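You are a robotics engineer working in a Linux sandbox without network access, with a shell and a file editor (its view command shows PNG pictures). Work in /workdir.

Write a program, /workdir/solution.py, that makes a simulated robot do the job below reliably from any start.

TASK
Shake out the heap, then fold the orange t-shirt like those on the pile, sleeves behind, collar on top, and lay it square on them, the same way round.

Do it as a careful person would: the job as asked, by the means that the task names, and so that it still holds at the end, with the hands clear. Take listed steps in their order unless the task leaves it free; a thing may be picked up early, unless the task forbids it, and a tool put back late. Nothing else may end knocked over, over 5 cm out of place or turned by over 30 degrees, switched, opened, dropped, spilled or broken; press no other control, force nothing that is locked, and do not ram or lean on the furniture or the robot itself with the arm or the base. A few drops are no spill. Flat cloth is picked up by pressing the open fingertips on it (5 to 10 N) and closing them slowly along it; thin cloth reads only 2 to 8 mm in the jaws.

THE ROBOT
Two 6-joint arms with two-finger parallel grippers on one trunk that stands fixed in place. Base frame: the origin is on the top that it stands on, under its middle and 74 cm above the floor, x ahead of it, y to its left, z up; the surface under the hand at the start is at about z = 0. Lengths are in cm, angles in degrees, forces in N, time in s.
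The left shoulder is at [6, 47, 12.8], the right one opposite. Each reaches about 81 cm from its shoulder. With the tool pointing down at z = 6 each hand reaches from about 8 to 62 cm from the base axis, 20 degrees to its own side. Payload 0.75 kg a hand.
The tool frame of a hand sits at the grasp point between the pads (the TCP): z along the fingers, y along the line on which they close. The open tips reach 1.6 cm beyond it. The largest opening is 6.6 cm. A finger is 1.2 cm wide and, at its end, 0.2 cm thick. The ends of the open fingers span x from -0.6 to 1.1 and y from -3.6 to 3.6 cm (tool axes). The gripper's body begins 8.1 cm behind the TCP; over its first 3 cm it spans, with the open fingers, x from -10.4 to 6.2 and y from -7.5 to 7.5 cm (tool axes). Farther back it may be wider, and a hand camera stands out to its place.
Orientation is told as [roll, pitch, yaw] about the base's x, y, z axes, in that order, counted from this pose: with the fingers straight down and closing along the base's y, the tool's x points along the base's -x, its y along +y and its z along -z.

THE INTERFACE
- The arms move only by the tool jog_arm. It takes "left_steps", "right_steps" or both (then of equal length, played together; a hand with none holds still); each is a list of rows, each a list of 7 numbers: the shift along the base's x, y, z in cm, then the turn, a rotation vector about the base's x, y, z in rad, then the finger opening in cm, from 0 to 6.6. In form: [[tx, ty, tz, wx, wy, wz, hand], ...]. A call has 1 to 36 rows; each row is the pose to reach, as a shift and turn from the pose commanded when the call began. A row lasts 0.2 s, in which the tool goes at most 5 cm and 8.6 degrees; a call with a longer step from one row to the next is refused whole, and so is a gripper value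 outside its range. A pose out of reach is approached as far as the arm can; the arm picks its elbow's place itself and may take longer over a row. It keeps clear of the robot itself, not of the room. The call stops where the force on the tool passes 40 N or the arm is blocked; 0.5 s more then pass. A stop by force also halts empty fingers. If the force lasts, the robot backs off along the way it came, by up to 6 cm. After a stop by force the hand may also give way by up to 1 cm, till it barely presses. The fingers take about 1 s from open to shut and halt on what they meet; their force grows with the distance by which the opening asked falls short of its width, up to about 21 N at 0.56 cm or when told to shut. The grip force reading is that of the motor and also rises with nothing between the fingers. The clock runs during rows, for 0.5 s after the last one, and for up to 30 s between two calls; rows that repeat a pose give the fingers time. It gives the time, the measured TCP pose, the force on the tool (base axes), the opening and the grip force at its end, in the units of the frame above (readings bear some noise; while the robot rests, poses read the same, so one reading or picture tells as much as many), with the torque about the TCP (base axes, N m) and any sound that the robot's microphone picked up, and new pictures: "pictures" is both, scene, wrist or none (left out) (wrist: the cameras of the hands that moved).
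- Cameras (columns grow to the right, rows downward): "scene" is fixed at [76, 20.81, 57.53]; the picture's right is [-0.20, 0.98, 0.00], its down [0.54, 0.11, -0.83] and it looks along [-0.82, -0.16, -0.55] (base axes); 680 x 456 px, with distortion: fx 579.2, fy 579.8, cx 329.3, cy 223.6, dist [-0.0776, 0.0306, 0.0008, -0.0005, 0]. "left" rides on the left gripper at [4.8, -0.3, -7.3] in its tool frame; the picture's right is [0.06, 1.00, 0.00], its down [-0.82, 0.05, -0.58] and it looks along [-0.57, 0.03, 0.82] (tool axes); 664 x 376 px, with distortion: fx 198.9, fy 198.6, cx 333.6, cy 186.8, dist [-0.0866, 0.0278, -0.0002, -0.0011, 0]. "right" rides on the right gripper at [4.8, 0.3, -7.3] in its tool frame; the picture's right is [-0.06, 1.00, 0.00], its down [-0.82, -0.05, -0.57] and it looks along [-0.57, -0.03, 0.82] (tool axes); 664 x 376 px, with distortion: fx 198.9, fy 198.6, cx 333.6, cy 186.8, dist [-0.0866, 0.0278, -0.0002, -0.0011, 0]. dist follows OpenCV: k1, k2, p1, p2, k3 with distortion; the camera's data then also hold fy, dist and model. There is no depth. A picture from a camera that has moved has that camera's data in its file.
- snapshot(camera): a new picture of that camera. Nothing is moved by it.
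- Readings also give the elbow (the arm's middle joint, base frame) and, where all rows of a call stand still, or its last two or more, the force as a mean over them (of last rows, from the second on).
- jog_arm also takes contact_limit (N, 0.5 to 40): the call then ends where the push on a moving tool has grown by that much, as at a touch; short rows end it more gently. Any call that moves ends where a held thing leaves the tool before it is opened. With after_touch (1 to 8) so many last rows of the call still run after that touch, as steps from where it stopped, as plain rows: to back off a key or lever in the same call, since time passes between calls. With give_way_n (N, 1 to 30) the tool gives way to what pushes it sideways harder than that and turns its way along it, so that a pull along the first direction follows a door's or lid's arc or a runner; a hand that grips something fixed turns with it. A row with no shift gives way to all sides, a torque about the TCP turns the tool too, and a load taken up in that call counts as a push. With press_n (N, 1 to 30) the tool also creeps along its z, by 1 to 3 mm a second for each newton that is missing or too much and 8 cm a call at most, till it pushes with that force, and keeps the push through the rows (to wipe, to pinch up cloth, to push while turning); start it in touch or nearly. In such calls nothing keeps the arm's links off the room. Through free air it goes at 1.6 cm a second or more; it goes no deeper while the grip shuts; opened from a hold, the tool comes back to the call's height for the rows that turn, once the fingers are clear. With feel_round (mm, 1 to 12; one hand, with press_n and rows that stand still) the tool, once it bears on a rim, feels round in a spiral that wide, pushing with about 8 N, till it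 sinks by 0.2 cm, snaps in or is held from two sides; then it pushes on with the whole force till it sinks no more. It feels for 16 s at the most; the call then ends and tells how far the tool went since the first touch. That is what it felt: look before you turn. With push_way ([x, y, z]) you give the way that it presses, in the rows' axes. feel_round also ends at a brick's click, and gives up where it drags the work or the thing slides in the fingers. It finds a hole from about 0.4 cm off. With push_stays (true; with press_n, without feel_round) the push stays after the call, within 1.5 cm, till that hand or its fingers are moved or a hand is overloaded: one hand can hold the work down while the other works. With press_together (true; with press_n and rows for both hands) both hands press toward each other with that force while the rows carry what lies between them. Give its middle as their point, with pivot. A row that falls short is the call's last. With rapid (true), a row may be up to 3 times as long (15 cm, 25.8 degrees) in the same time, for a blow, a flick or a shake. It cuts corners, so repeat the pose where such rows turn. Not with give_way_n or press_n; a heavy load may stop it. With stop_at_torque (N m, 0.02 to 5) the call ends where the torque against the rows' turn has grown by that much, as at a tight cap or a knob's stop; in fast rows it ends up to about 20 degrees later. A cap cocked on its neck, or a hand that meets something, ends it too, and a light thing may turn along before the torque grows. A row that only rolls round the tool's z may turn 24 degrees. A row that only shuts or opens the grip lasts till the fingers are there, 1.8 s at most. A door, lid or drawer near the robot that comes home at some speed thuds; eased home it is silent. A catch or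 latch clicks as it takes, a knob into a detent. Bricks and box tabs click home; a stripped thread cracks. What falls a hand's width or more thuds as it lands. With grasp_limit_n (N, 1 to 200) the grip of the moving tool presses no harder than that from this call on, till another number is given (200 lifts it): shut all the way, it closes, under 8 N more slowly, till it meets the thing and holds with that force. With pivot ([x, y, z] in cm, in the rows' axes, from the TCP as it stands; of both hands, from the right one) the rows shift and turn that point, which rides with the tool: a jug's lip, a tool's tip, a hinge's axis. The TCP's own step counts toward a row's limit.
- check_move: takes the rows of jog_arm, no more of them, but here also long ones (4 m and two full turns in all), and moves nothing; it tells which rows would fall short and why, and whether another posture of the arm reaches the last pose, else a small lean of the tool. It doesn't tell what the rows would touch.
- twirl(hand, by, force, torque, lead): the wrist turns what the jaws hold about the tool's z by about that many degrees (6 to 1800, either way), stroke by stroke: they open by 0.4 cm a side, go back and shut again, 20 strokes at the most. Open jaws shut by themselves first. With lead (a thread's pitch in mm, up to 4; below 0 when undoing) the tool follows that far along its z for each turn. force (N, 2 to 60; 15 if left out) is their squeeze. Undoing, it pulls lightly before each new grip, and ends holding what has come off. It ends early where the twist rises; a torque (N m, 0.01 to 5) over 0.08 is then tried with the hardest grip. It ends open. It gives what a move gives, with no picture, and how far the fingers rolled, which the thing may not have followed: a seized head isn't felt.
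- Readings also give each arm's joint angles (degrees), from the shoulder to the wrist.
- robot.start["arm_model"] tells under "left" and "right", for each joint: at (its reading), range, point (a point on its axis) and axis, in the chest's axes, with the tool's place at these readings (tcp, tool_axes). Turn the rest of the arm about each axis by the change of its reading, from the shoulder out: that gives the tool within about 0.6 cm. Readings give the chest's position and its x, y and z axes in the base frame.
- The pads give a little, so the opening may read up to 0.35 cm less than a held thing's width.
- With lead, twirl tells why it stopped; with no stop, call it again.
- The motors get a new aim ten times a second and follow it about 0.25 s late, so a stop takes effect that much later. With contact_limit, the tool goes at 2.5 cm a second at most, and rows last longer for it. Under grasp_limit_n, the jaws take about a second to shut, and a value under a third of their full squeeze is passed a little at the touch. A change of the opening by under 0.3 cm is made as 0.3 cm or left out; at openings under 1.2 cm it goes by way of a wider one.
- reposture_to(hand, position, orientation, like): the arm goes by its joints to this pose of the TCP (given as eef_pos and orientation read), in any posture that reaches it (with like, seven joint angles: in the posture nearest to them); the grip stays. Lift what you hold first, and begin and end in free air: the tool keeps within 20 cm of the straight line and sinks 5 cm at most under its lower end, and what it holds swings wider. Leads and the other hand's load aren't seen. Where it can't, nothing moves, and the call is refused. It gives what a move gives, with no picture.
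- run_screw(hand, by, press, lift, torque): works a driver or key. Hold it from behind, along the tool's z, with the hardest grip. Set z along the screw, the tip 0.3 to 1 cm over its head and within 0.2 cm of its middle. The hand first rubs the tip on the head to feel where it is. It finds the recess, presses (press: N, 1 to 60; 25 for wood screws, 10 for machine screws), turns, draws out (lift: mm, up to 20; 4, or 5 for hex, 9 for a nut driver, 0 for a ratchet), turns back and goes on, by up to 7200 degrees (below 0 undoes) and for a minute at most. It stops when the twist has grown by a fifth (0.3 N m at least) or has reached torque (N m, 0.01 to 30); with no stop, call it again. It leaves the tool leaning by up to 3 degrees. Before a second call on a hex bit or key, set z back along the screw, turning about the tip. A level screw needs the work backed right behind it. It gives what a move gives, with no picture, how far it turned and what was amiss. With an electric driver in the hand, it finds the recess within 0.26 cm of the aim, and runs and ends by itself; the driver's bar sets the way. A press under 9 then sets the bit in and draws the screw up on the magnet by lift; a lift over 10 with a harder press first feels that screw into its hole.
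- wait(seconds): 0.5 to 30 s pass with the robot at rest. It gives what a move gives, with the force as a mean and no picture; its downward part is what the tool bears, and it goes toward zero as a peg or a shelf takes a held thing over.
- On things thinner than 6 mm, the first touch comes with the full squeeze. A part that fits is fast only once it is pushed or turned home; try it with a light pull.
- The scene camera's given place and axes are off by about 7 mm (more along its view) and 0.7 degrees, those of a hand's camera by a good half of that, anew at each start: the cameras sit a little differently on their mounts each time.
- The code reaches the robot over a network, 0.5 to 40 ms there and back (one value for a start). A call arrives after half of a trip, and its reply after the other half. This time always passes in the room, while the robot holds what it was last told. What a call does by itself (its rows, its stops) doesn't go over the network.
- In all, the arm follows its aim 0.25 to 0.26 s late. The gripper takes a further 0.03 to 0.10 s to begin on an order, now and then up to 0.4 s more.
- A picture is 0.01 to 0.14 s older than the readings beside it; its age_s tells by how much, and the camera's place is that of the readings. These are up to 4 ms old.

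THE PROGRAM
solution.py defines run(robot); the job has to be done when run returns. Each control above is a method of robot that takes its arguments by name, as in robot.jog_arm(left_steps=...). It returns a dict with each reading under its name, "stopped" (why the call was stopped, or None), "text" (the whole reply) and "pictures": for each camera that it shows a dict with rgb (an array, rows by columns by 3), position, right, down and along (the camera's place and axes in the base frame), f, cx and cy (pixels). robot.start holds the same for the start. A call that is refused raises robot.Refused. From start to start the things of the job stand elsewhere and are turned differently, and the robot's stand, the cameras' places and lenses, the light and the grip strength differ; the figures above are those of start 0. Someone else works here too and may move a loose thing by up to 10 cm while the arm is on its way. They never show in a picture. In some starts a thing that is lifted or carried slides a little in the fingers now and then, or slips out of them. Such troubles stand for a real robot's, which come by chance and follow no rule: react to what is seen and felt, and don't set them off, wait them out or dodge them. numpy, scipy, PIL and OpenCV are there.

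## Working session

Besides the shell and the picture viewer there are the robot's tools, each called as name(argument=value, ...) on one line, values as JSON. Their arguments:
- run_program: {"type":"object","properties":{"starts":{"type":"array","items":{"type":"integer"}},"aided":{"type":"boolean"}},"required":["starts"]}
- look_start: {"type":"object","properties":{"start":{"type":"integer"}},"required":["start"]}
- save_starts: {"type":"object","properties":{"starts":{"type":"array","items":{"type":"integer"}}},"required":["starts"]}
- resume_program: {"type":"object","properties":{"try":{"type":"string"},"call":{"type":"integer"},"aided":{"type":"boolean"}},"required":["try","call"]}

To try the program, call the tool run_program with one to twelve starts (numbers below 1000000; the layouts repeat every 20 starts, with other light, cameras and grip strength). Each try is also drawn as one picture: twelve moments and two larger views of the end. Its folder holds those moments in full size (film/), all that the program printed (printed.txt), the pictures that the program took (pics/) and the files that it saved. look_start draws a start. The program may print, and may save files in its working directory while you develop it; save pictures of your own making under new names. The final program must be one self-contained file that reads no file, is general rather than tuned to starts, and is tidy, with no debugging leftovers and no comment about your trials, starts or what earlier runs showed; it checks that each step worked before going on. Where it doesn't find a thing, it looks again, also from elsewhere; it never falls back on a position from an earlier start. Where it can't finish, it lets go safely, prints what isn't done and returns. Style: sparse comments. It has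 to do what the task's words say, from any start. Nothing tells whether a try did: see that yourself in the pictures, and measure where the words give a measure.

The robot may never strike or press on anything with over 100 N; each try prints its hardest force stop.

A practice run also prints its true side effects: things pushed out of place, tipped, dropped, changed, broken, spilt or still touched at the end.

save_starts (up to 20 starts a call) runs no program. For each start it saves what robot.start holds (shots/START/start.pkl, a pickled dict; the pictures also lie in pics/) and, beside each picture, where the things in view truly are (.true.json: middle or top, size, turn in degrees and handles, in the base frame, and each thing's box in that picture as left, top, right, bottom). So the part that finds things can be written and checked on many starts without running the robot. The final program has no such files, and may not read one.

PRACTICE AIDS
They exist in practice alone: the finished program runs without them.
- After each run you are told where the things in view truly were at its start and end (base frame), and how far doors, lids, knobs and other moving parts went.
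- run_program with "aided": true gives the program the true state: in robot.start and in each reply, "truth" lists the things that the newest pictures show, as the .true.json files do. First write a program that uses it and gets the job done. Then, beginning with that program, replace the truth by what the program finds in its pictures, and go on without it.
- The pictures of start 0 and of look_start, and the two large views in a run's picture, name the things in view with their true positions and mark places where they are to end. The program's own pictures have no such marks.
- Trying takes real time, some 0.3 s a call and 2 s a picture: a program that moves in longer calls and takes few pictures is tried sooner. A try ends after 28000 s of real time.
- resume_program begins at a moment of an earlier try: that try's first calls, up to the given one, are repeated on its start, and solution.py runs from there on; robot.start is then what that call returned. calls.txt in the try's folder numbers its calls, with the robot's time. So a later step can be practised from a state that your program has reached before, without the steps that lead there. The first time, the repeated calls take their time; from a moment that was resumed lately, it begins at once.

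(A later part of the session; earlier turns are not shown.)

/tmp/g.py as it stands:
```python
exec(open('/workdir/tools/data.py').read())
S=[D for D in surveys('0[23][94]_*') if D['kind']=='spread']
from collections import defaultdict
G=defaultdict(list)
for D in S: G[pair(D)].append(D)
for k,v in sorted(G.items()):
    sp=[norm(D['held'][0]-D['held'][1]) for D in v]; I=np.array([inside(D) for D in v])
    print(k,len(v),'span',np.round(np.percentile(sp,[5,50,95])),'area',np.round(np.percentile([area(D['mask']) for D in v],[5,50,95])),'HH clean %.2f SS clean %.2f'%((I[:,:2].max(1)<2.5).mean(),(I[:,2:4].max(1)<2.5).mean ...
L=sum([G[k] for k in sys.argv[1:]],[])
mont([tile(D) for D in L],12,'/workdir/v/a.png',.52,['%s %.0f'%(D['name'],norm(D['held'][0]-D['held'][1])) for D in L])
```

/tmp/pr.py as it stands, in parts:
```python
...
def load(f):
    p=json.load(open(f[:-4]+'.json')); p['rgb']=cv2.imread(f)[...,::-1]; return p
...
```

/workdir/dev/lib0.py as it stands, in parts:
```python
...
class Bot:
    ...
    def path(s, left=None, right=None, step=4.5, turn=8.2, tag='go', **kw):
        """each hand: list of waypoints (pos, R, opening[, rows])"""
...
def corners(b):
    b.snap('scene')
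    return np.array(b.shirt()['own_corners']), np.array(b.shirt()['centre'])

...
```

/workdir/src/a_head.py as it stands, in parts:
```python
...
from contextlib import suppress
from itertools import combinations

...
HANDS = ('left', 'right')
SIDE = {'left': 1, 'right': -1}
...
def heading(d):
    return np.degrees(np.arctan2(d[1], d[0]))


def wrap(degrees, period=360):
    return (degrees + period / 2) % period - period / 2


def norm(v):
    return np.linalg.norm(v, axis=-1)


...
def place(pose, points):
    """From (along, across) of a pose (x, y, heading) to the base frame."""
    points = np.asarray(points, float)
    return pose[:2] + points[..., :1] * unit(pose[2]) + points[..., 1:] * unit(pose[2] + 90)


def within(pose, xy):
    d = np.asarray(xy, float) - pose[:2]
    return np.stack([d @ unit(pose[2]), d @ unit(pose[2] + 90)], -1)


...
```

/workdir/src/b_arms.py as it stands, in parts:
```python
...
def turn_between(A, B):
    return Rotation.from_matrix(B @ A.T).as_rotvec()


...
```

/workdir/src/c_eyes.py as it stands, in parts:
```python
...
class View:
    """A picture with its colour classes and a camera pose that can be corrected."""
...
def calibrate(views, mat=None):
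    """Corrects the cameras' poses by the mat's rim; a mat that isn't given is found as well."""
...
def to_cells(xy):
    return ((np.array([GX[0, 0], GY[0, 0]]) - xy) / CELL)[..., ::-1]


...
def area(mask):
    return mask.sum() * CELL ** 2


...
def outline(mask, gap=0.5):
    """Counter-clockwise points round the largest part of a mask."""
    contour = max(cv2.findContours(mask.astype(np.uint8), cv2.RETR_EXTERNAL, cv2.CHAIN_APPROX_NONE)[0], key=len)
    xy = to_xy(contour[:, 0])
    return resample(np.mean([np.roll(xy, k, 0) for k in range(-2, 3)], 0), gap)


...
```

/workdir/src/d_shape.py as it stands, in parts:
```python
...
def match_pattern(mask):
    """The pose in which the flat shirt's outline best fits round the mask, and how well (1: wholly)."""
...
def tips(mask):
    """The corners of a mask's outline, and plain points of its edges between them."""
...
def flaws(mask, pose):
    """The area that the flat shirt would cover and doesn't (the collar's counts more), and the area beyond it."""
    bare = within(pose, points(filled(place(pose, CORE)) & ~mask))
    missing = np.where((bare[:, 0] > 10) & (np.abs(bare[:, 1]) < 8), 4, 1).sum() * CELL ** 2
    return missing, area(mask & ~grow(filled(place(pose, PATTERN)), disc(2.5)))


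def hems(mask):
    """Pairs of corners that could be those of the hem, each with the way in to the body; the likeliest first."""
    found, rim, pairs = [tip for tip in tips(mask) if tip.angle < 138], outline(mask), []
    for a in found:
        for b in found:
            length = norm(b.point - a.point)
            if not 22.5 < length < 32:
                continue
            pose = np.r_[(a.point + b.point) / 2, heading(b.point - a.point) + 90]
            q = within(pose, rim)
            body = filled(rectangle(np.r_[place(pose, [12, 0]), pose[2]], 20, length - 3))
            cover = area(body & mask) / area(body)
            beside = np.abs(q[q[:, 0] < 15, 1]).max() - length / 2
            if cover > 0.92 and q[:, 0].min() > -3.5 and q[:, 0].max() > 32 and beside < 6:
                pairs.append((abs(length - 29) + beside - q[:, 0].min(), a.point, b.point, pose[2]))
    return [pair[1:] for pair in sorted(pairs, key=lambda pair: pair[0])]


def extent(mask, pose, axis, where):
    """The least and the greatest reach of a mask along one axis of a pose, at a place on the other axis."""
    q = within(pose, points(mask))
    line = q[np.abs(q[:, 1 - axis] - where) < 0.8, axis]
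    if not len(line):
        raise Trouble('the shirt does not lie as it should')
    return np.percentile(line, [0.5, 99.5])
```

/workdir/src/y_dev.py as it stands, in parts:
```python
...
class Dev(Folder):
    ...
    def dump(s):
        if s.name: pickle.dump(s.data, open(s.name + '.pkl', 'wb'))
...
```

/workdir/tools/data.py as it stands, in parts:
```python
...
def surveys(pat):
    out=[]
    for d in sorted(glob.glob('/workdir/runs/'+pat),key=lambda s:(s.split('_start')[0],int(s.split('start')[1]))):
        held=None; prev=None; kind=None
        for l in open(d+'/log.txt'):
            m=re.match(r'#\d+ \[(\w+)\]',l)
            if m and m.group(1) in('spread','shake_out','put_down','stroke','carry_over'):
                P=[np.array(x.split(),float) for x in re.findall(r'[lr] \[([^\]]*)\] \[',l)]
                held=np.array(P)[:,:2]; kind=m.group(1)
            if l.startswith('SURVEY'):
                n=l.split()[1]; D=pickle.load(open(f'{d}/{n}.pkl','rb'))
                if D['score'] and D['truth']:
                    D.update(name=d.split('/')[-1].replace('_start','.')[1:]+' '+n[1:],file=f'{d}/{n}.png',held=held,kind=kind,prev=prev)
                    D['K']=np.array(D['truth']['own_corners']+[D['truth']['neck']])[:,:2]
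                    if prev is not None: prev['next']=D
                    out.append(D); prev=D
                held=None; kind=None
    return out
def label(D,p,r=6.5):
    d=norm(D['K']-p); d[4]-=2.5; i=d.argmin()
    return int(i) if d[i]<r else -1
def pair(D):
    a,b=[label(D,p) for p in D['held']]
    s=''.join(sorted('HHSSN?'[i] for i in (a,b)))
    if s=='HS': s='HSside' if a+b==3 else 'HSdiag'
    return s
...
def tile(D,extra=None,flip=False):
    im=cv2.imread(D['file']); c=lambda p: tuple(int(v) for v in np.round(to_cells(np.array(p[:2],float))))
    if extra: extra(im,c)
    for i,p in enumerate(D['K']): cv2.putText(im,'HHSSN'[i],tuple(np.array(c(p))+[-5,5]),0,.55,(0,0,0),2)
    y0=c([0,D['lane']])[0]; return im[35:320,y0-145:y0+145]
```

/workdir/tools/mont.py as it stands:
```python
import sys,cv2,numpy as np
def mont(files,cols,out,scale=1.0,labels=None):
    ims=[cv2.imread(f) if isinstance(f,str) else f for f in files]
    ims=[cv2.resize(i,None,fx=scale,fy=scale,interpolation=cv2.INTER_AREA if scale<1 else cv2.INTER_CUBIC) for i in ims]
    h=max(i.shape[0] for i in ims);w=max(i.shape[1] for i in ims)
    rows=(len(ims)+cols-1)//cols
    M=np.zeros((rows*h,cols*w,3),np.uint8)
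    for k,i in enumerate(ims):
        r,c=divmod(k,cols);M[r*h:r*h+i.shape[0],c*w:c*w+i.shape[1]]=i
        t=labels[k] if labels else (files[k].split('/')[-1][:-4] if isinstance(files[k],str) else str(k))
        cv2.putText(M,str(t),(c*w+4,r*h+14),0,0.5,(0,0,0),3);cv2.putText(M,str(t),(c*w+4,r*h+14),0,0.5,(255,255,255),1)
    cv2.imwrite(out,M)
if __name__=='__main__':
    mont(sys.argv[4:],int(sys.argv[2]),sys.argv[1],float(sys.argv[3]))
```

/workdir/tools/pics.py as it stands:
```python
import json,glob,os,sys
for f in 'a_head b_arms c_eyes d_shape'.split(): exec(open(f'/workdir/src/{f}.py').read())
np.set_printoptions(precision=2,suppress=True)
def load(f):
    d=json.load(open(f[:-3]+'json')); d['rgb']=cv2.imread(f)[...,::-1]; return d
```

View /workdir/v/a.png

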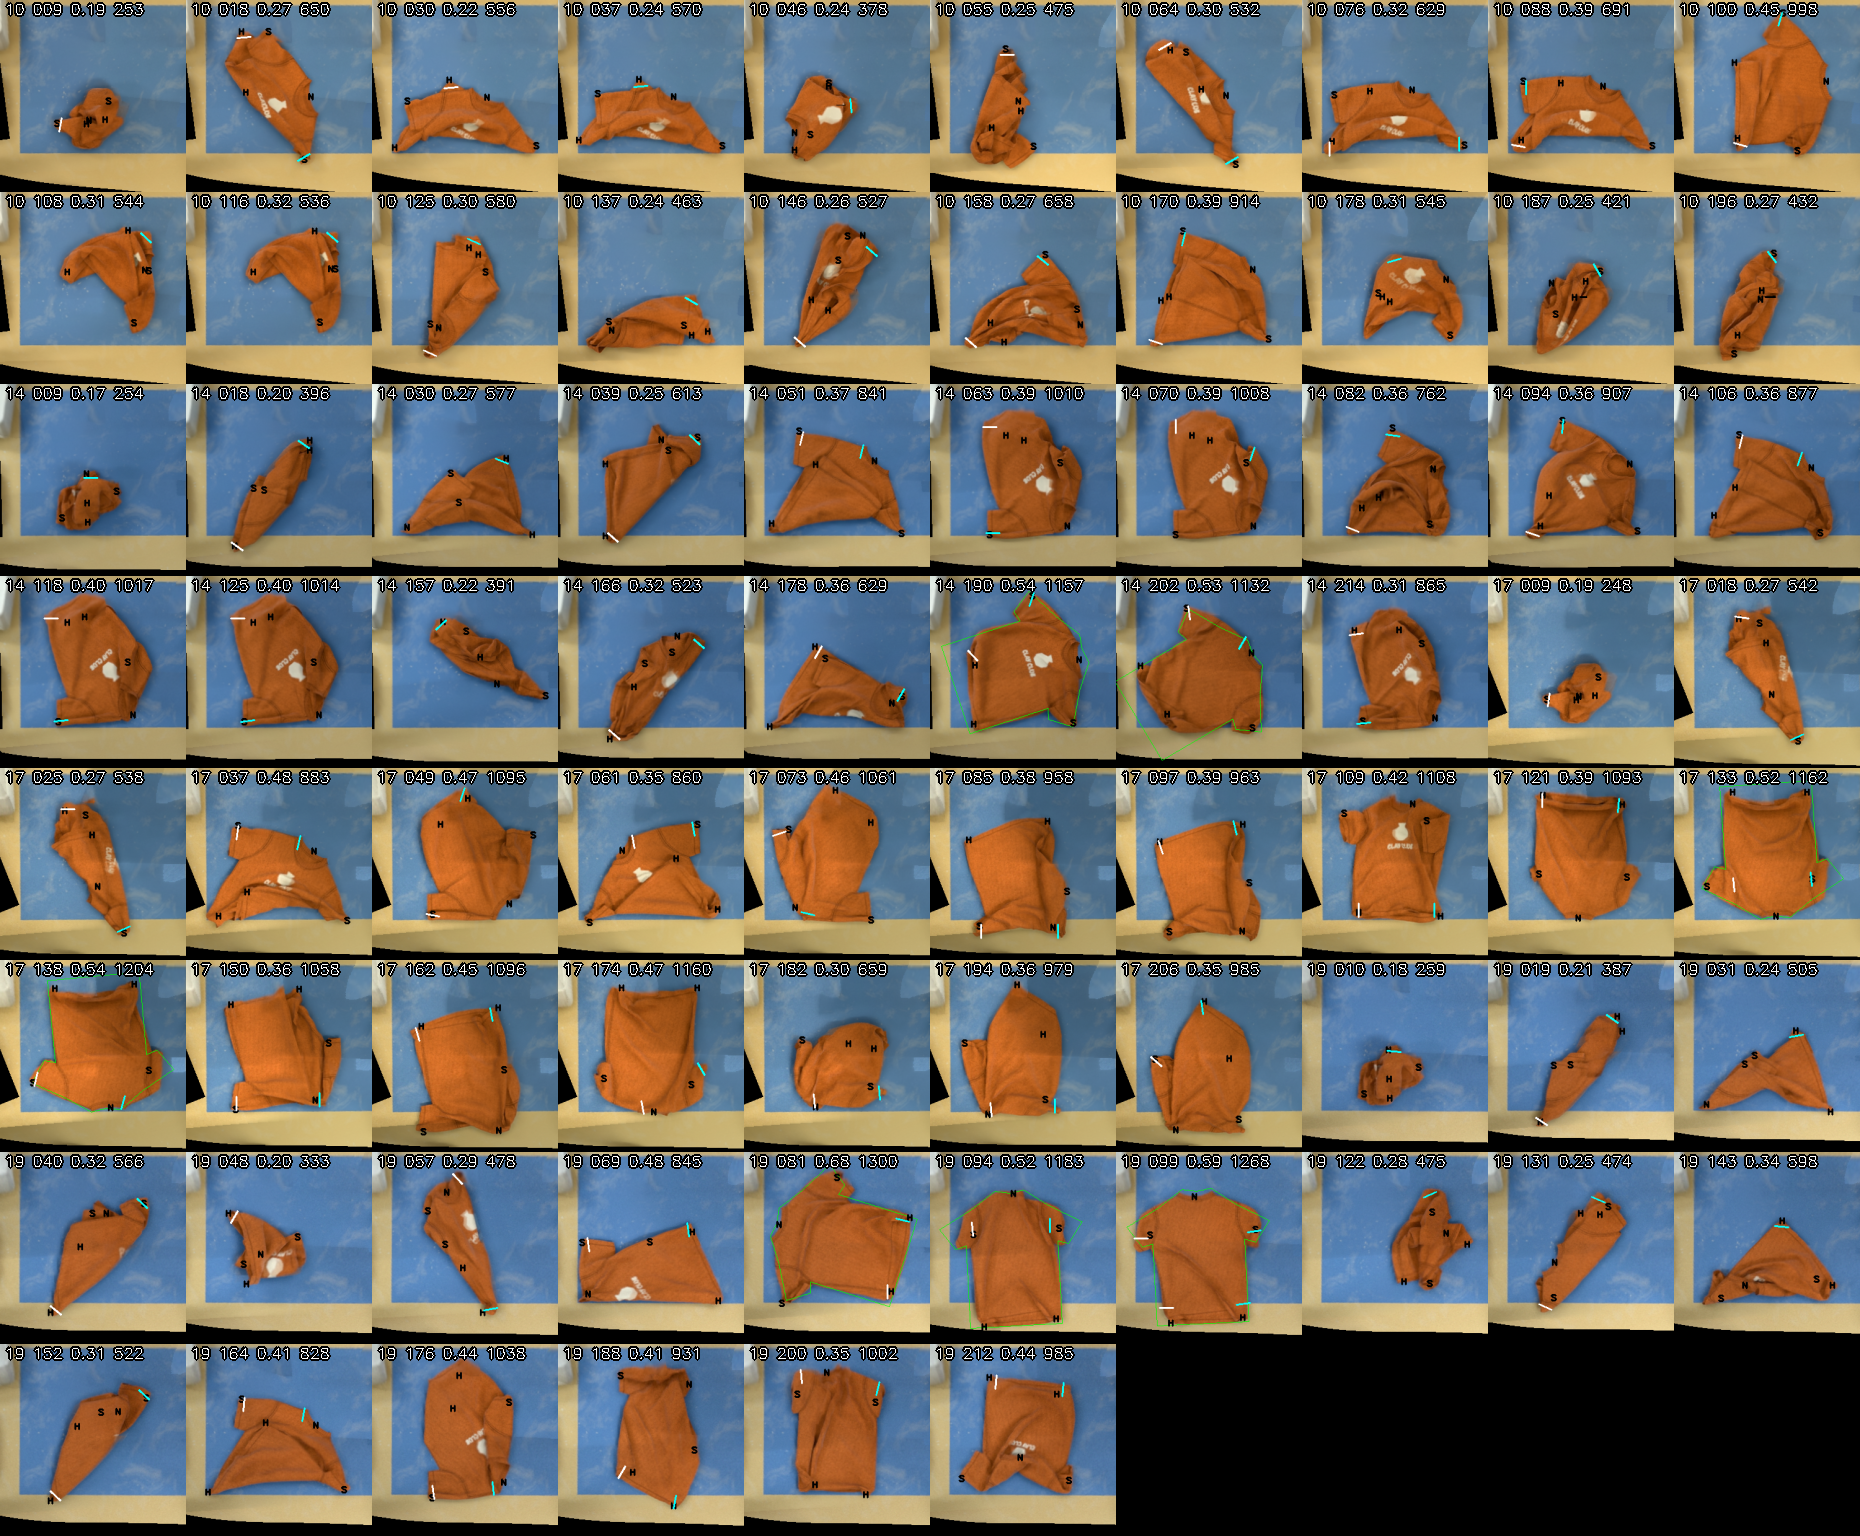

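```bash
cd /workdir; sed -i "s#sorted(glob.glob('/workdir/runs/'+pat),#sorted(sum([glob.glob('/workdir/runs/%s_*'%p) for p in pat.split()],[]),#" tools/data.py; sed -i "s/surveys('0\[23\]\[94\]_\*')/surveys('029 034')/" /tmp/g.py; rm v/a.png; python3 /tmp/g.py SS HSdiag HN
```

```text
?? 8 span [23. 25. 26.] area [1099. 1220. 1293.] HH clean 1.00 SS clean 0.62
?H 2 span [19. 19. 19.] area [964. 978. 992.] HH clean 0.00 SS clean 0.50
?N 3 span [19. 20. 35.] area [ 687.  948. 1054.] HH clean 0.67 SS clean 1.00
?S 19 span [20. 33. 37.] area [ 624.  892. 1052.] HH clean 0.32 SS clean 0.84
HH 30 span [19. 25. 28.] area [ 953. 1209. 1337.] HH clean 0.90 SS clean 0.20
HN 10 span [26. 38. 41.] area [ 482.  631. 1001.] HH clean 0.90 SS clean 0.30
HSdiag 19 span [25. 39. 43.] area [565. 828. 905.] HH clean 0.37 SS clean 0.95
HSside 40 span [19. 27. 33.] area [ 968. 1130. 1318.] HH clean 0.53 SS clean 0.75
NS 29 span [18. 20. 26.] area [ 809. 1010. 1148.] HH clean 0.38 SS clean 0.69
SS 7 span [33. 38. 43.] area [ 850.  988. 1245.] HH clean 1.00 SS clean 1.00
```

View /workdir/v/a.png

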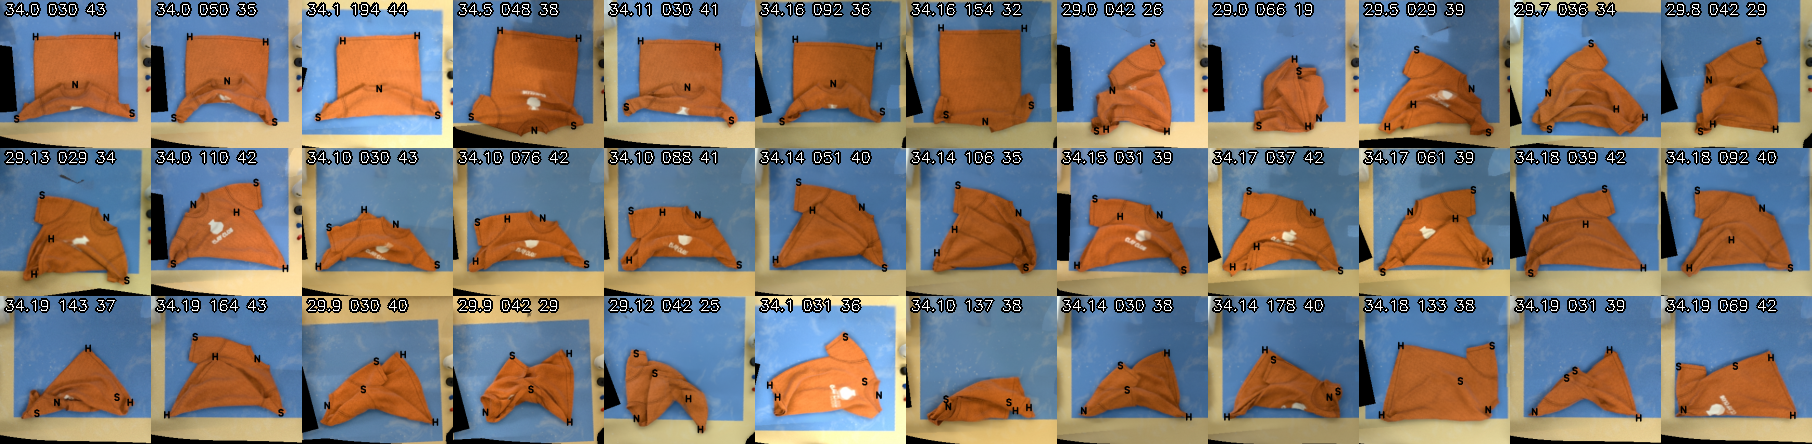

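```bash
cd /workdir
cat > /tmp/e1.py <<'E'
exec(open('/workdir/tools/data.py').read())
S=[D for D in surveys('029 034') if D['kind']=='spread']
from collections import defaultdict,Counter
R=defaultdict(list)
for D in S:
    pose,score=match_pattern(D['mask']); D['pose'],D['score']=pose,score
    c=place(pose,[[10.5,23],[10.5,-23]]); K=D['K'][2:4]
    e=min(np.sort(norm(c-K)),np.sort(norm(c-K[::-1])),key=sum)
    hh=[''.join(sorted('HHSSN?'[label(D,p,4)] for p in h[:2])) for h in hems(D['mask'])]
    R[pair(D)].append('%.2f:%.0f/%.0f%s'%(score,*e,('['+','.join(hh)+']') if hh else ''))
for k,v in sorted(R.items()): print(k,' '.join(sorted(v)))
E
time python3 /tmp/e1.py
```

```text
?? 0.45:3/8[HH,HS] 0.58:5/13[HH] 0.60:4/6[HH,HS] 0.63:5/6[HH] 0.64:4/16[HH] 0.65:0/1[HH] 0.68:3/5[HH] 0.71:5/16[HH]
?H 0.40:9/11 0.40:9/12
?N 0.27:33/34 0.39:18/20[?N] 0.46:16/28
?S 0.28:1/26 0.31:16/27 0.31:18/24 0.32:11/30 0.32:6/7 0.33:10/32 0.35:5/21[?S] 0.36:21/32 0.37:6/31 0.39:1/1 0.39:1/4 0.41:0/2 0.42:0/4 0.42:8/30 0.43:3/6 0.43:8/27 0.44:1/2 0.44:3/9[?H] 0.56:5/13[HH,??,HS]
HH 0.31:9/12[?H] 0.33:22/23 0.34:2/18[??] 0.35:10/12 0.39:10/12[HH] 0.40:0/16[??,HS,?H] 0.40:22/31[HH] 0.42:5/15[HH] 0.43:24/28[HH] 0.45:8/18 0.47:9/9[HH] 0.51:3/8[HS,??] 0.52:2/10[HS,HH] 0.52:8/11[HH] 0.55:9/10[HH] 0.55:9/11[HH] 0.58:2/4[HH,HS,HS] 0.58:6/13[HH] 0.58:8/12[HH] 0.65:1/3[HS,HH] 0.65:5/5[HH] 0.66:1/11[HH,HS] 0.66:2/13[HH] 0.66:7/8[HH] 0.68:2/7[HH] 0.70:5/8[HH] 0.72:6/9[HH] 0.72:8/8[HH] 0.72:8/9[HH] 0.83:2/7[HH]
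HN 0.24:17/24 0.24:17/38 0.25:23/26 0.27:16/32 0.28:2/34 0.31:23/33 0.36:3/25 0.36:8/45 0.48:2/41 0.54:2/29[HH]
HSdiag 0.22:17/44 0.26:3/19 0.29:10/31 0.30:3/4 0.32:1/1 0.32:1/5[HS] 0.32:4/10 0.34:13/32 0.35:1/2[HS,HS] 0.36:1/6 0.37:1/2 0.39:1/2 0.40:2/4 0.40:3/4 0.41:0/2 0.41:2/2 0.42:1/3 0.43:2/4 0.48:2/3
HSside 0.30:4/7[?S] 0.35:1/7[?S] 0.36:2/2 0.36:28/34 0.39:1/7 0.39:3/28[?H] 0.39:5/6 0.40:5/19[HH,HS] 0.41:1/2 0.41:3/8[HS] 0.42:1/6[HS] 0.43:2/3 0.44:2/8[HH] 0.45:1/5 0.45:2/3[HS] 0.45:5/7 0.46:1/2[HS] 0.46:1/3[HS] 0.47:0/7[??] 0.47:2/2[HS] 0.47:3/6 0.48:4/5[HS] 0.48:4/7[?S] 0.51:1/1[HH] 0.51:1/2[HS,?H] 0.53:1/3 0.54:1/2[HS] 0.56:3/3[HH] 0.57:2/11[HH] 0.57:3/6 0.58:1/3[HH,HS] 0.58:2/4 0.58:2/5[HH] 0.59:1/2[?H] 0.61:2/3[HH] 0.63:2/2[HH,HS,HS] 0.67:4/5[HH] 0.68:2/5[HH] 0.69:1/7[HH,HS] 0.78:1/3[HH,HS]
NS 0.30:12/33 0.30:8/13 0.31:23/26 0.31:3/25[NS] 0.33:22/24 0.34:7/19 0.35:14/20[NS] 0.35:6/8[?N] 0.36:12/30[?N] 0.36:2/11[NS,HH] 0.37:19/22 0.38:7/12[NS,HH] 0.39:17/32 0.39:2/17 0.39:6/16[NS,HH] 0.40:20/33 0.40:6/7[HS] 0.41:3/18 0.44:1/15[NS] 0.45:18/34[?N] 0.45:2/20[NS] 0.45:3/16[HH,NS,HS] 0.46:0/17[?N] 0.47:2/4 0.48:9/34 0.51:2/5[HS] 0.58:3/15[NS] 0.60:1/14[HH] 0.61:2/19[HH,NS]
SS 0.47:4/7[HS] 0.51:1/2[?H] 0.52:3/4[HH] 0.53:5/8 0.59:0/3 0.61:5/9[HH] 0.63:3/5[HH]
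real	0m29.189s
user	0m28.646s
sys	0m0.393s
```

```bash
cd /workdir; cat > /tmp/g.py <<'E'
exec(open('/workdir/tools/data.py').read())
S=[D for D in surveys('034') if D['kind']=='spread' and pair(D) in('HH','??') or D['kind']=='stroke']
def cap(D):
    p=D['prev']; pk=pair(p) if p['kind']=='spread' else p['kind']
    return '%s %s %.0f f%.0f'%(D['name'][3:],'sm' if D['kind']=='stroke' else pk[:3],norm(D['held'][0]-D['held'][1]),flaws(D['mask'],D['pose'])[0])
mont([tile(D) for D in S],9,'/workdir/v/a.png',.68,[cap(D) for D in S])
E
rm v/a.png; python3 /tmp/g.py
```

```text
(no output)
```

View /workdir/v/a.png

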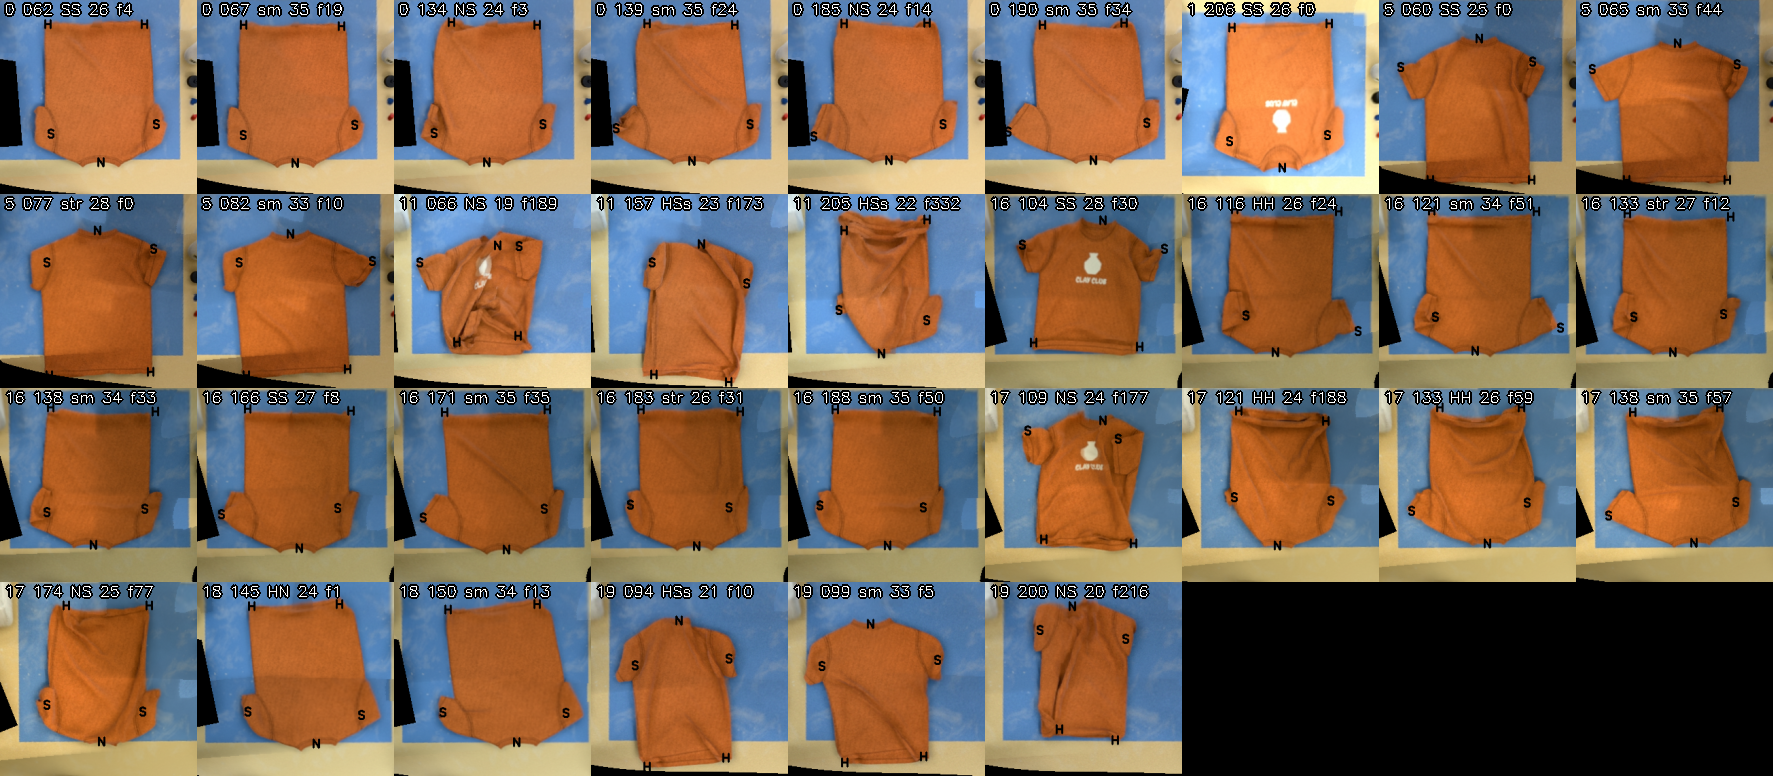

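```bash
cd /workdir
cp -r src /workdir/dev/src_034
python3 - <<'E'
def between(f,a,b,new):
    s=open(f).read(); i=s.index(a); j=s.index(b,i) if b else len(s); open(f,'w').write(s[:i]+new+s[j:])
between('src/d_shape.py','def hems(','def extent','''def hems(mask):
    """Poses, headed into the body, of straight edges as long as the hem with square sides; and their corners."""
    found, rim = [tip for tip in tips(mask) if tip.angle < 130], outline(mask)
    for a, b in permutations(found, 2):
        length = norm(b.point - a.point)
        if 25 < length < 32:
            pose = np.r_[(a.point + b.point) / 2, heading(b.point - a.point) + 90]
            along, across = within(pose, rim).T
            edge, sides = (np.abs(across) < length / 2 - 4) & (along < 18), (along > 4) & (along < 17)
            if edge.any() and sides.any() and along.min() > -2.5 and np.abs(along[edge]).max() < 3.2 \\
                    and np.abs(np.abs(across[sides]) - length / 2 - 0.7).max() < 2.7:
                yield pose, a, b


''')
s=open('src/a_head.py').read().replace('import combinations','import permutations'); open('src/a_head.py','w').write(s)
E
cat > /tmp/e2.py <<'E'
exec(open('/workdir/tools/data.py').read())
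if not os.path.exists('/tmp/S.pkl'):
    S=surveys('029 034')
    for D in S: D['pose'],D['score']=match_pattern(D['mask']); D.pop('next',None); D['prev']=None
    pickle.dump(S,open('/tmp/S.pkl','wb'))
S=pickle.load(open('/tmp/S.pkl','rb'))
from collections import defaultdict,Counter
def cls(D,a,b):
    i,j=label(D,a,5),label(D,b,5); s=''.join(sorted('HHSSN?'[k] for k in (i,j)))
    if s=='HS': s='HSs' if i+j==3 else 'HSd'
    return s
def state(D): return pair(D) if D['kind']=='spread' else str(D['kind'])
if __name__=='__main__':
  R=defaultdict(list)
  for D in S:
    for pose,a,b in hems(D['mask']):
        R[state(D)].append('%s:%.2f/%.0f/%.0f'%(cls(D,a.point,b.point),D['score'],abs(wrap(pose[2]-D['pose'][2])),norm(a.point-b.point)))
  n=Counter(map(state,S))
  for k in sorted(n): print(k,n[k],' '.join(sorted(R[k])))
E
python3 /tmp/e2.py
```

```text
?? 8 HH:0.45/8/28 HH:0.60/1/31 HH:0.63/0/30 HH:0.64/1/31 HH:0.68/2/30 HH:0.71/5/31
?H 2 
?N 3 
?S 19 HH:0.56/2/30
HH 30 HH:0.39/1/28 HH:0.40/166/26 HH:0.43/178/27 HH:0.47/1/26 HH:0.52/2/25 HH:0.55/0/29 HH:0.55/1/29 HH:0.58/0/29 HH:0.58/2/30 HH:0.58/2/30 HH:0.65/1/27 HH:0.66/1/29 HH:0.66/1/30 HH:0.68/1/27 HH:0.72/1/29 HH:0.72/1/30 HH:0.72/1/31 HH:0.83/3/31
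HN 10 
HSdiag 19 
HSside 40 HH:0.44/0/25 HH:0.57/1/28 HH:0.58/1/30 HH:0.61/0/31 HH:0.63/2/29 HH:0.68/6/27 HH:0.69/3/30 HH:0.78/5/30
NS 29 HH:0.38/5/27 HH:0.45/2/28 HH:0.60/0/27 HH:0.61/1/28
None 28 
SS 7 HH:0.47/2/29 HH:0.51/1/30 HH:0.52/1/30 HH:0.53/1/30 HH:0.59/2/31 HH:0.61/1/30 HH:0.63/0/30
put_down 47 
shake_out 46 
stroke 12 HH:0.54/2/29 HH:0.59/1/30 HH:0.65/1/30 HH:0.69/0/27 HH:0.70/1/29 HH:0.71/0/29 HH:0.75/2/31 HH:0.75/4/30
```

```bash
cd /workdir; cat > /tmp/e3.py <<'E'
exec(open('/tmp/e2.py').read().replace("__name__=='__main__'","0"))
def sleeves(mask,pose):
    T=[t for t in tips(mask) if t.angle<150]; out=[]
    for c in place(pose,[[9,22],[9,-22]]):
        t=min(T,key=lambda t:norm(t.point-c)+t.angle/25); out.append((t,norm(t.point-c)))
    return out
def far(mask,held):
    T=tips(mask); d=held[-1]-held[0]
    def dist(p):
        s=np.clip((p-held[0])@d/(d@d+1e-9),0,1); return norm(p-held[0]-s*d)
    f=max(T,key=lambda t:dist(t.point)-t.angle/12)
    ends=[min(T,key=lambda t:norm(t.point-h)+t.angle/25) for h in held]
    ends=sorted([e for e in ends if norm(e.point-f.point)>21],key=lambda e:norm(e.point-f.point))
    return (f,ends[0]) if ends else None
rows=[]; R=defaultdict(Counter)
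for D in S:
    if list(hems(D['mask'])) or D['kind'] in (None,'put_down','stroke'): continue
    (a,da),(b,db)=sleeves(D['mask'],D['pose']); c=cls(D,a.point,b.point)
    f=far(D['mask'],D['held']); fc=f and cls(D,f[0].point,f[1].point)
    rows.append((state(D),D['score'],area(D['mask']),min(da,db),max(da,db),norm(a.point-b.point),c,fc))
for smin,dmax,lmin,amin in ((.3,7,32,560),(.32,6,34,600),(.35,6,34,600),(.3,5,36,560),(.3,9,30,560)):
    R=defaultdict(Counter); T=Counter()
    for st,sc,ar,d0,d1,L,c,fc in rows:
        use=sc>smin and d1<dmax and L>lmin and ar>amin and st!='shake_out'
        R[st][('S>'+c) if use else 'f>'+str(fc)]+=1
        if use: T[c]+=1
    print(smin,dmax,lmin,amin,dict(T))
    if dmax==7:
        for k in sorted(R): print('   ',k,dict(R[k].most_common()))
E
python3 /tmp/e3.py
```

```text
0.3 7 32 560 {'SS': 55, 'HN': 2, '?S': 6, '?N': 3, 'HSd': 2}
    ?? {'f>?H': 1, 'S>SS': 1}
    ?H {'f>HN': 1, 'S>?S': 1}
    ?N {'S>HN': 1, 'f>NS': 1, 'f>HN': 1}
    ?S {'S>SS': 6, 'f>HSs': 4, 'f>?S': 3, 'f>?H': 2, 'f>??': 2, 'S>HSd': 1}
    HH {'f>HN': 5, 'S>?S': 3, 'S>SS': 2, 'f>?N': 2}
    HN {'f>HH': 6, 'f>NS': 3, 'f>??': 1}
    HSdiag {'S>SS': 13, 'f>HSs': 2, 'f>HH': 2, 'S>?S': 1, 'f>?H': 1}
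    HSside {'S>SS': 28, 'f>?S': 1, 'S>?S': 1, 'f>SS': 1, 'S>HSd': 1}
    NS {'f>HN': 8, 'S>SS': 5, 'S>?N': 3, 'f>?S': 3, 'f>?N': 3, 'S>HN': 1, 'f>HSd': 1, 'f>?H': 1}
    shake_out {'f>HSd': 20, 'f>SS': 7, 'f>HN': 6, 'f>?S': 5, 'f>?H': 4, 'f>?N': 3, 'f>??': 1}
0.32 6 34 600 {'SS': 51, 'HN': 2, '?N': 2, 'HSd': 1, '?S': 1}
0.35 6 34 600 {'SS': 48, 'HN': 1, '?N': 1, 'HSd': 1, '?S': 1}
0.3 5 36 560 {'SS': 49, 'HN': 1, '?N': 2, '?S': 1, 'HSd': 1}
0.3 9 30 560 {'SS': 56, 'HN': 2, '?S': 7, '?N': 3, 'HSd': 3}
```

```bash
cd /workdir; for k in 0 16; do echo start $k; grep -B9 'catch no cloth' runs/034_start$k/log.txt | grep -E 'pinch|set_down|^--' | sed 's/ r=[0-9]*//; s/  */ /g' | cut -c1-130 | head -18; done; echo; for k in 0 5 16 18 19; do echo -n "start $k widths after lift: "; grep '\[pinch\].* n=2 ' runs/034_start$k/log.txt | grep -o 'w[0-9.]*' | tr -d 'w' | tr '\n' ' '; echo; done
```

```text
start 0
#150 [set_down] t=444.2 n=15 l [28.1 34.3 30.6] [ -2 -1 -20] F[ 3 -3 2] w3.04 | r [ 29.9 -20.3 2.7] [ 0 -1 0] F[1 0 2] w3.95
#151 [pinch] t=449.1 n=8 r [ 29.9 -20.2 1.6] [ 0 -1 0] F[1 3 6] w0.0
#152 [pinch] t=450.1 n=2 r [ 29.5 -20.6 3.6] [-1 0 0] F[ 0 1 -4] w0.0
#153 [pinch] t=451.4 n=2 r [ 29.8 -20.3 3.5] [-1 -1 0] F[-1 0 2] w3.99
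#154 [set_down] t=453.1 n=6 l [28. 34.9 28. ] [ 0 0 -20] F[ 3 -1 1] w3.04 | r [ 30.2 -19.9 2.3] [0 0 0] F[0 0 2] w3.99
#155 [pinch] t=457.3 n=8 r [ 30.2 -19.4 1.7] [ 1 -1 0] F[-1 0 9] w0.0
#156 [pinch] t=458.2 n=2 r [ 29.8 -20.1 3.2] [-1 1 0] F[ 1 1 -4] w0.0
#157 [pinch] t=459.7 n=2 r [ 30.1 -19.9 3.2] [0 0 0] F[1 2 0] w3.99
--
#201 [set_down] t=575.9 n=15 l [28.1 34.8 30.2] [ -2 -1 -19] F[ 4 -3 2] w2.97 | r [ 30.5 -22. 2.6] [0 0 0] F[1 0 2] w3.85
#202 [pinch] t=580.2 n=8 r [ 30.4 -21.8 1.6] [0 0 0] F[-3 -3 8] w0.0
#203 [pinch] t=581.2 n=2 r [ 30. -22.2 3.4] [-2 1 0] F[ 1 0 -4] w0.0
#204 [pinch] t=582.7 n=2 r [ 30.3 -21.9 3.3] [-1 0 0] F[2 2 0] w3.99
#205 [set_down] t=584.4 n=6 l [28. 34.9 28.2] [ 0 0 -20] F[ 3 -1 2] w2.97 | r [ 31. -21.6 2.5] [0 0 0] F[1 1 1] w3.99
#206 [pinch] t=589.6 n=8 r [ 31. -22.1 1.6] [0 0 0] F[-2 -4 12] w0.03
#207 [pinch] t=590.5 n=2 r [ 30.8 -22. 3.6] [-1 0 0] F[ 1 1 -4] w0.0
#208 [pinch] t=592.0 n=2 r [ 31.1 -21.7 3.5] [0 0 0] F[0 1 1] w3.99
start 16
#28 [set_down] t=75.0 n=10 l [28.3 28.9 28.2] [ -1 0 -20] F[ 4 -4 3] w6.4 | r [ 44.6 -23. 3. ] [ 0 -1 -48] F[0 1 2] w4.58
#29 [pinch] t=78.9 n=8 r [ 44.7 -23. 1.3] [ 1 -1 -48] F[1 1 4] w0.0
#30 [pinch] t=79.9 n=2 r [ 44.1 -23.3 2.5] [ -1 0 -48] F[ 0 0 -4] w0.0
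#31 [pinch] t=81.4 n=2 r [ 44.2 -23.2 2.8] [ -2 0 -48] F[-1 0 -3] w4.51
#32 [set_down] t=83.3 n=7 l [28. 29.2 28.1] [ 0 0 -20] F[ 4 -3 2] w6.4 | r [ 45.3 -22.8 3.4] [ 2 0 -48] F[0 1 2] w4.51
#33 [pinch] t=87.9 n=8 r [ 45.5 -22.7 1.2] [ 2 0 -48] F[-3 -1 12] w0.0
#34 [pinch] t=88.8 n=2 r [ 44.9 -23.1 1.9] [ 0 0 -48] F[ 0 0 -4] w0.0
#35 [pinch] t=90.4 n=2 r [ 45. -23. 2.8] [ 0 0 -48] F[ 0 0 -2] w4.55
--
#40 [set_down] t=100.5 n=10 l [28.4 28.8 28.1] [ -1 0 -20] F[ 4 -4 2] w6.61 | r [ 44.9 -23.1 2.7] [ 0 -1 -42] F[2 2 1] w4.51
#41 [pinch] t=104.4 n=8 r [ 44.9 -23.1 1.4] [ 0 -1 -42] F[0 0 2] w0.0
#42 [pinch] t=105.4 n=2 r [ 44.4 -23.3 2.8] [ -2 0 -42] F[ 1 1 -4] w0.0
#43 [pinch] t=106.9 n=2 r [ 44.5 -23.3 3. ] [ -2 0 -42] F[ 0 1 -2] w4.44
#44 [set_down] t=108.8 n=7 l [28.1 29.3 28.1] [ 0 0 -20] F[ 4 -4 2] w6.61 | r [ 45.4 -22.9 3.7] [ 2 -1 -42] F[1 1 2] w4.44
#45 [pinch] t=117.2 n=8 r [ 45.6 -22.7 1.2] [ 2 0 -42] F[ 0 1 10] w0.0
#46 [pinch] t=118.1 n=2 r [ 45. -23. 2.1] [ 0 0 -42] F[ 0 0 -4] w0.0
#47 [pinch] t=119.7 n=2 r [ 45.1 -23.1 2.7] [ 0 0 -42] F[ 2 2 -3] w4.51
--

start 0 widths after lift: 0.49 0.45 0.56 0.35 0.38 0.42 0.49 0.38 0.24 0.0 3.99 0.53 0.35 0.32 0.38 0.45 0.45 0.38 0.35 0.35 0.0 3.99 0.0 3.99 0.45 0.38 0.63 0.42 0.24 0.38 0.0 3.99 0.0 3.99 0.42 0.38 
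start 5 widths after lift: 0.39 0.46 0.4 0.9 0.34 0.39 0.4 0.4 0.0 4.0 0.23 0.23 0.2 0.24 0.29 0.39 0.65 1.0 
start 16 widths after lift: 0.77 0.0 4.51 0.0 4.55 0.0 4.44 0.0 4.51 0.17 0.42 0.0 4.48 4.55 0.38 0.0 4.51 4.51 0.38 0.53 0.42 0.32 0.45 0.42 0.7 0.38 0.59 0.0 4.48 4.51 0.59 0.35 0.45 0.38 0.45 0.45 0.24 0.32 0.49 0.32 0.42 0.0 4.51 4.55 0.38 0.0 4.55 4.51 
start 18 widths after lift: 0.53 0.73 0.44 0.39 0.4 0.47 0.3 0.42 0.78 0.42 1.18 0.39 0.42 0.46 0.49 0.26 0.41 0.33 0.36 0.34 0.0 4.0 0.22 0.46 0.36 0.9 0.9 
start 19 widths after lift: 0.83 0.38 0.38 0.35 0.35 0.26 0.61 0.38 0.35 0.38 0.26 0.19 0.45 0.35 0.48 0.7 0.54 0.29 0.35 0.51 0.38 0.26 0.51 0.38 0.35 0.32 0.26 0.42 0.35 0.45 
```

```bash
cd /workdir; cat > /tmp/t.py <<'E'
exec(open('/workdir/tools/pics.py').read())
import pickle
for k in (0,16,5,18,19):
    d=f'/workdir/runs/034_start{k}'; D=pickle.load(open(sorted(glob.glob(d+'/o*.pkl'))[1],'rb'))
    for h in HANDS:
        out=[]
        for f in sorted(glob.glob(d+f'/pics/*{h}.png'))[5:9]:
            v=View(load(f)); calibrate([v],D['mat'])
            A=np.array([[.06*SIDE[h],1,0],[-.82,.05*SIDE[h],-.575],[-.57,.03*SIDE[h],.82]])  # camera axes in tool
            t=-A@np.array([4.8,-.3*SIDE[h],-7.3-1.6])
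            e=(v.p+v.R@t)-(v.told[0]+v.told[1]@t)
            out.append('x%.0f %s r%s'%(v.p[0],np.round(e,1),np.round(np.degrees(turn_between(v.told[1],v.R))).astype(int)))
        print(k,h,' | '.join(out[:3]))
E
python3 /tmp/t.py; python3 - <<'E'
import sys; sys.argv=['','']
exec(open('/workdir/tools/data.py').read())
L=[]
for f in ('0/o067','0/o139','0/o190','16/o027','16/o060','16/o212','18/o150'):
    D=pickle.load(open(f'/workdir/runs/034_start{f}.pkl','rb')); im=cv2.imread(f'/workdir/runs/034_start{f}.png'); im=cv2.resize(im,None,fx=2,fy=2)
    c=lambda p: tuple(int(v) for v in np.round(2*to_cells(np.array(p[:2],float))))
    for m in D['marks']: cv2.line(im,c(m[1]-2*m[2]),c(m[1]+2*m[2]),(255,255,255) if m[0]=='left' else (255,255,0),2)
    cv2.polylines(im,[np.round(2*to_cells(outline(D['mask']))).astype(np.int32)],True,(0,255,0))
    y0=c([0,D['lane']])[0]; L.append(im[70:640,y0-260:y0+260])
mont(L,4,'/workdir/v/a.png',.7)
E
```

```text
0 left x17 [-0.1 -0.4  0.2] r[-2  0  0] | x22 [-0.2 -0.3  0.2] r[-2  0  0] | x20 [-0.1 -0.4  0.3] r[-2  0  0]
0 right x13 [ 0.1 -0.2 -0.4] r[ 0  0 -1] | x41 [ 0.  -0.2 -0.6] r[ 0  1 -1] | x14 [ 0.1 -0.2 -0.4] r[ 0  0 -1]
16 left x17 [ 0.1 -0.3 -0.3] r[ 0  1 -2] | x19 [ 0.2 -0.1 -0.4] r[ 0  1 -2] | x19 [ 0.2  0.3 -0.4] r[ 0  1 -2]
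16 right x13 [-2.   1.1 -0.6] r[7 7 1] | x41 [-0.8  1.4 -0.1] r[10  3  0] | x12 [-2.   1.2 -0.6] r[7 7 1]
5 left x18 [0.5 1.  0.3] r[ 5 -3  1] | x19 [0.1 1.4 0.1] r[ 6 -1  1] | x20 [0.8 1.  0.4] r[ 5 -4 -1]
5 right x13 [ 0.2 -0.7  0.2] r[-2 -1 -4] | x41 [-0.1 -0.7 -0.3] r[-2  1 -4] | x13 [ 0.3 -0.8  0.2] r[-2 -1 -4]
18 left x18 [0.2 0.7 0.1] r[2 0 1] | x22 [0.2 0.7 0.1] r[2 0 1] | x22 [0.4 0.5 0.1] r[ 2 -1  1]
18 right x12 [-0.6  0.3  0.4] r[2 0 2] | x41 [0.  0.1 0.4] r[ 1 -1  2] | x13 [-0.6  0.4  0.4] r[2 0 2]
19 left x18 [ 0.  -0.2 -0. ] r[-1  0  0] | x21 [ 0.  -0.2  0. ] r[-1  0  0] | x21 [-0.1 -0.1 -0.1] r[-1  1  0]
19 right x13 [ 0.2  0.5 -0.1] r[ 1 -3  2] | x41 [ 0.2  0.1 -0.2] r[-1 -3  2] | x13 [ 0.1  0.5 -0.1] r[ 1 -3  2]
```

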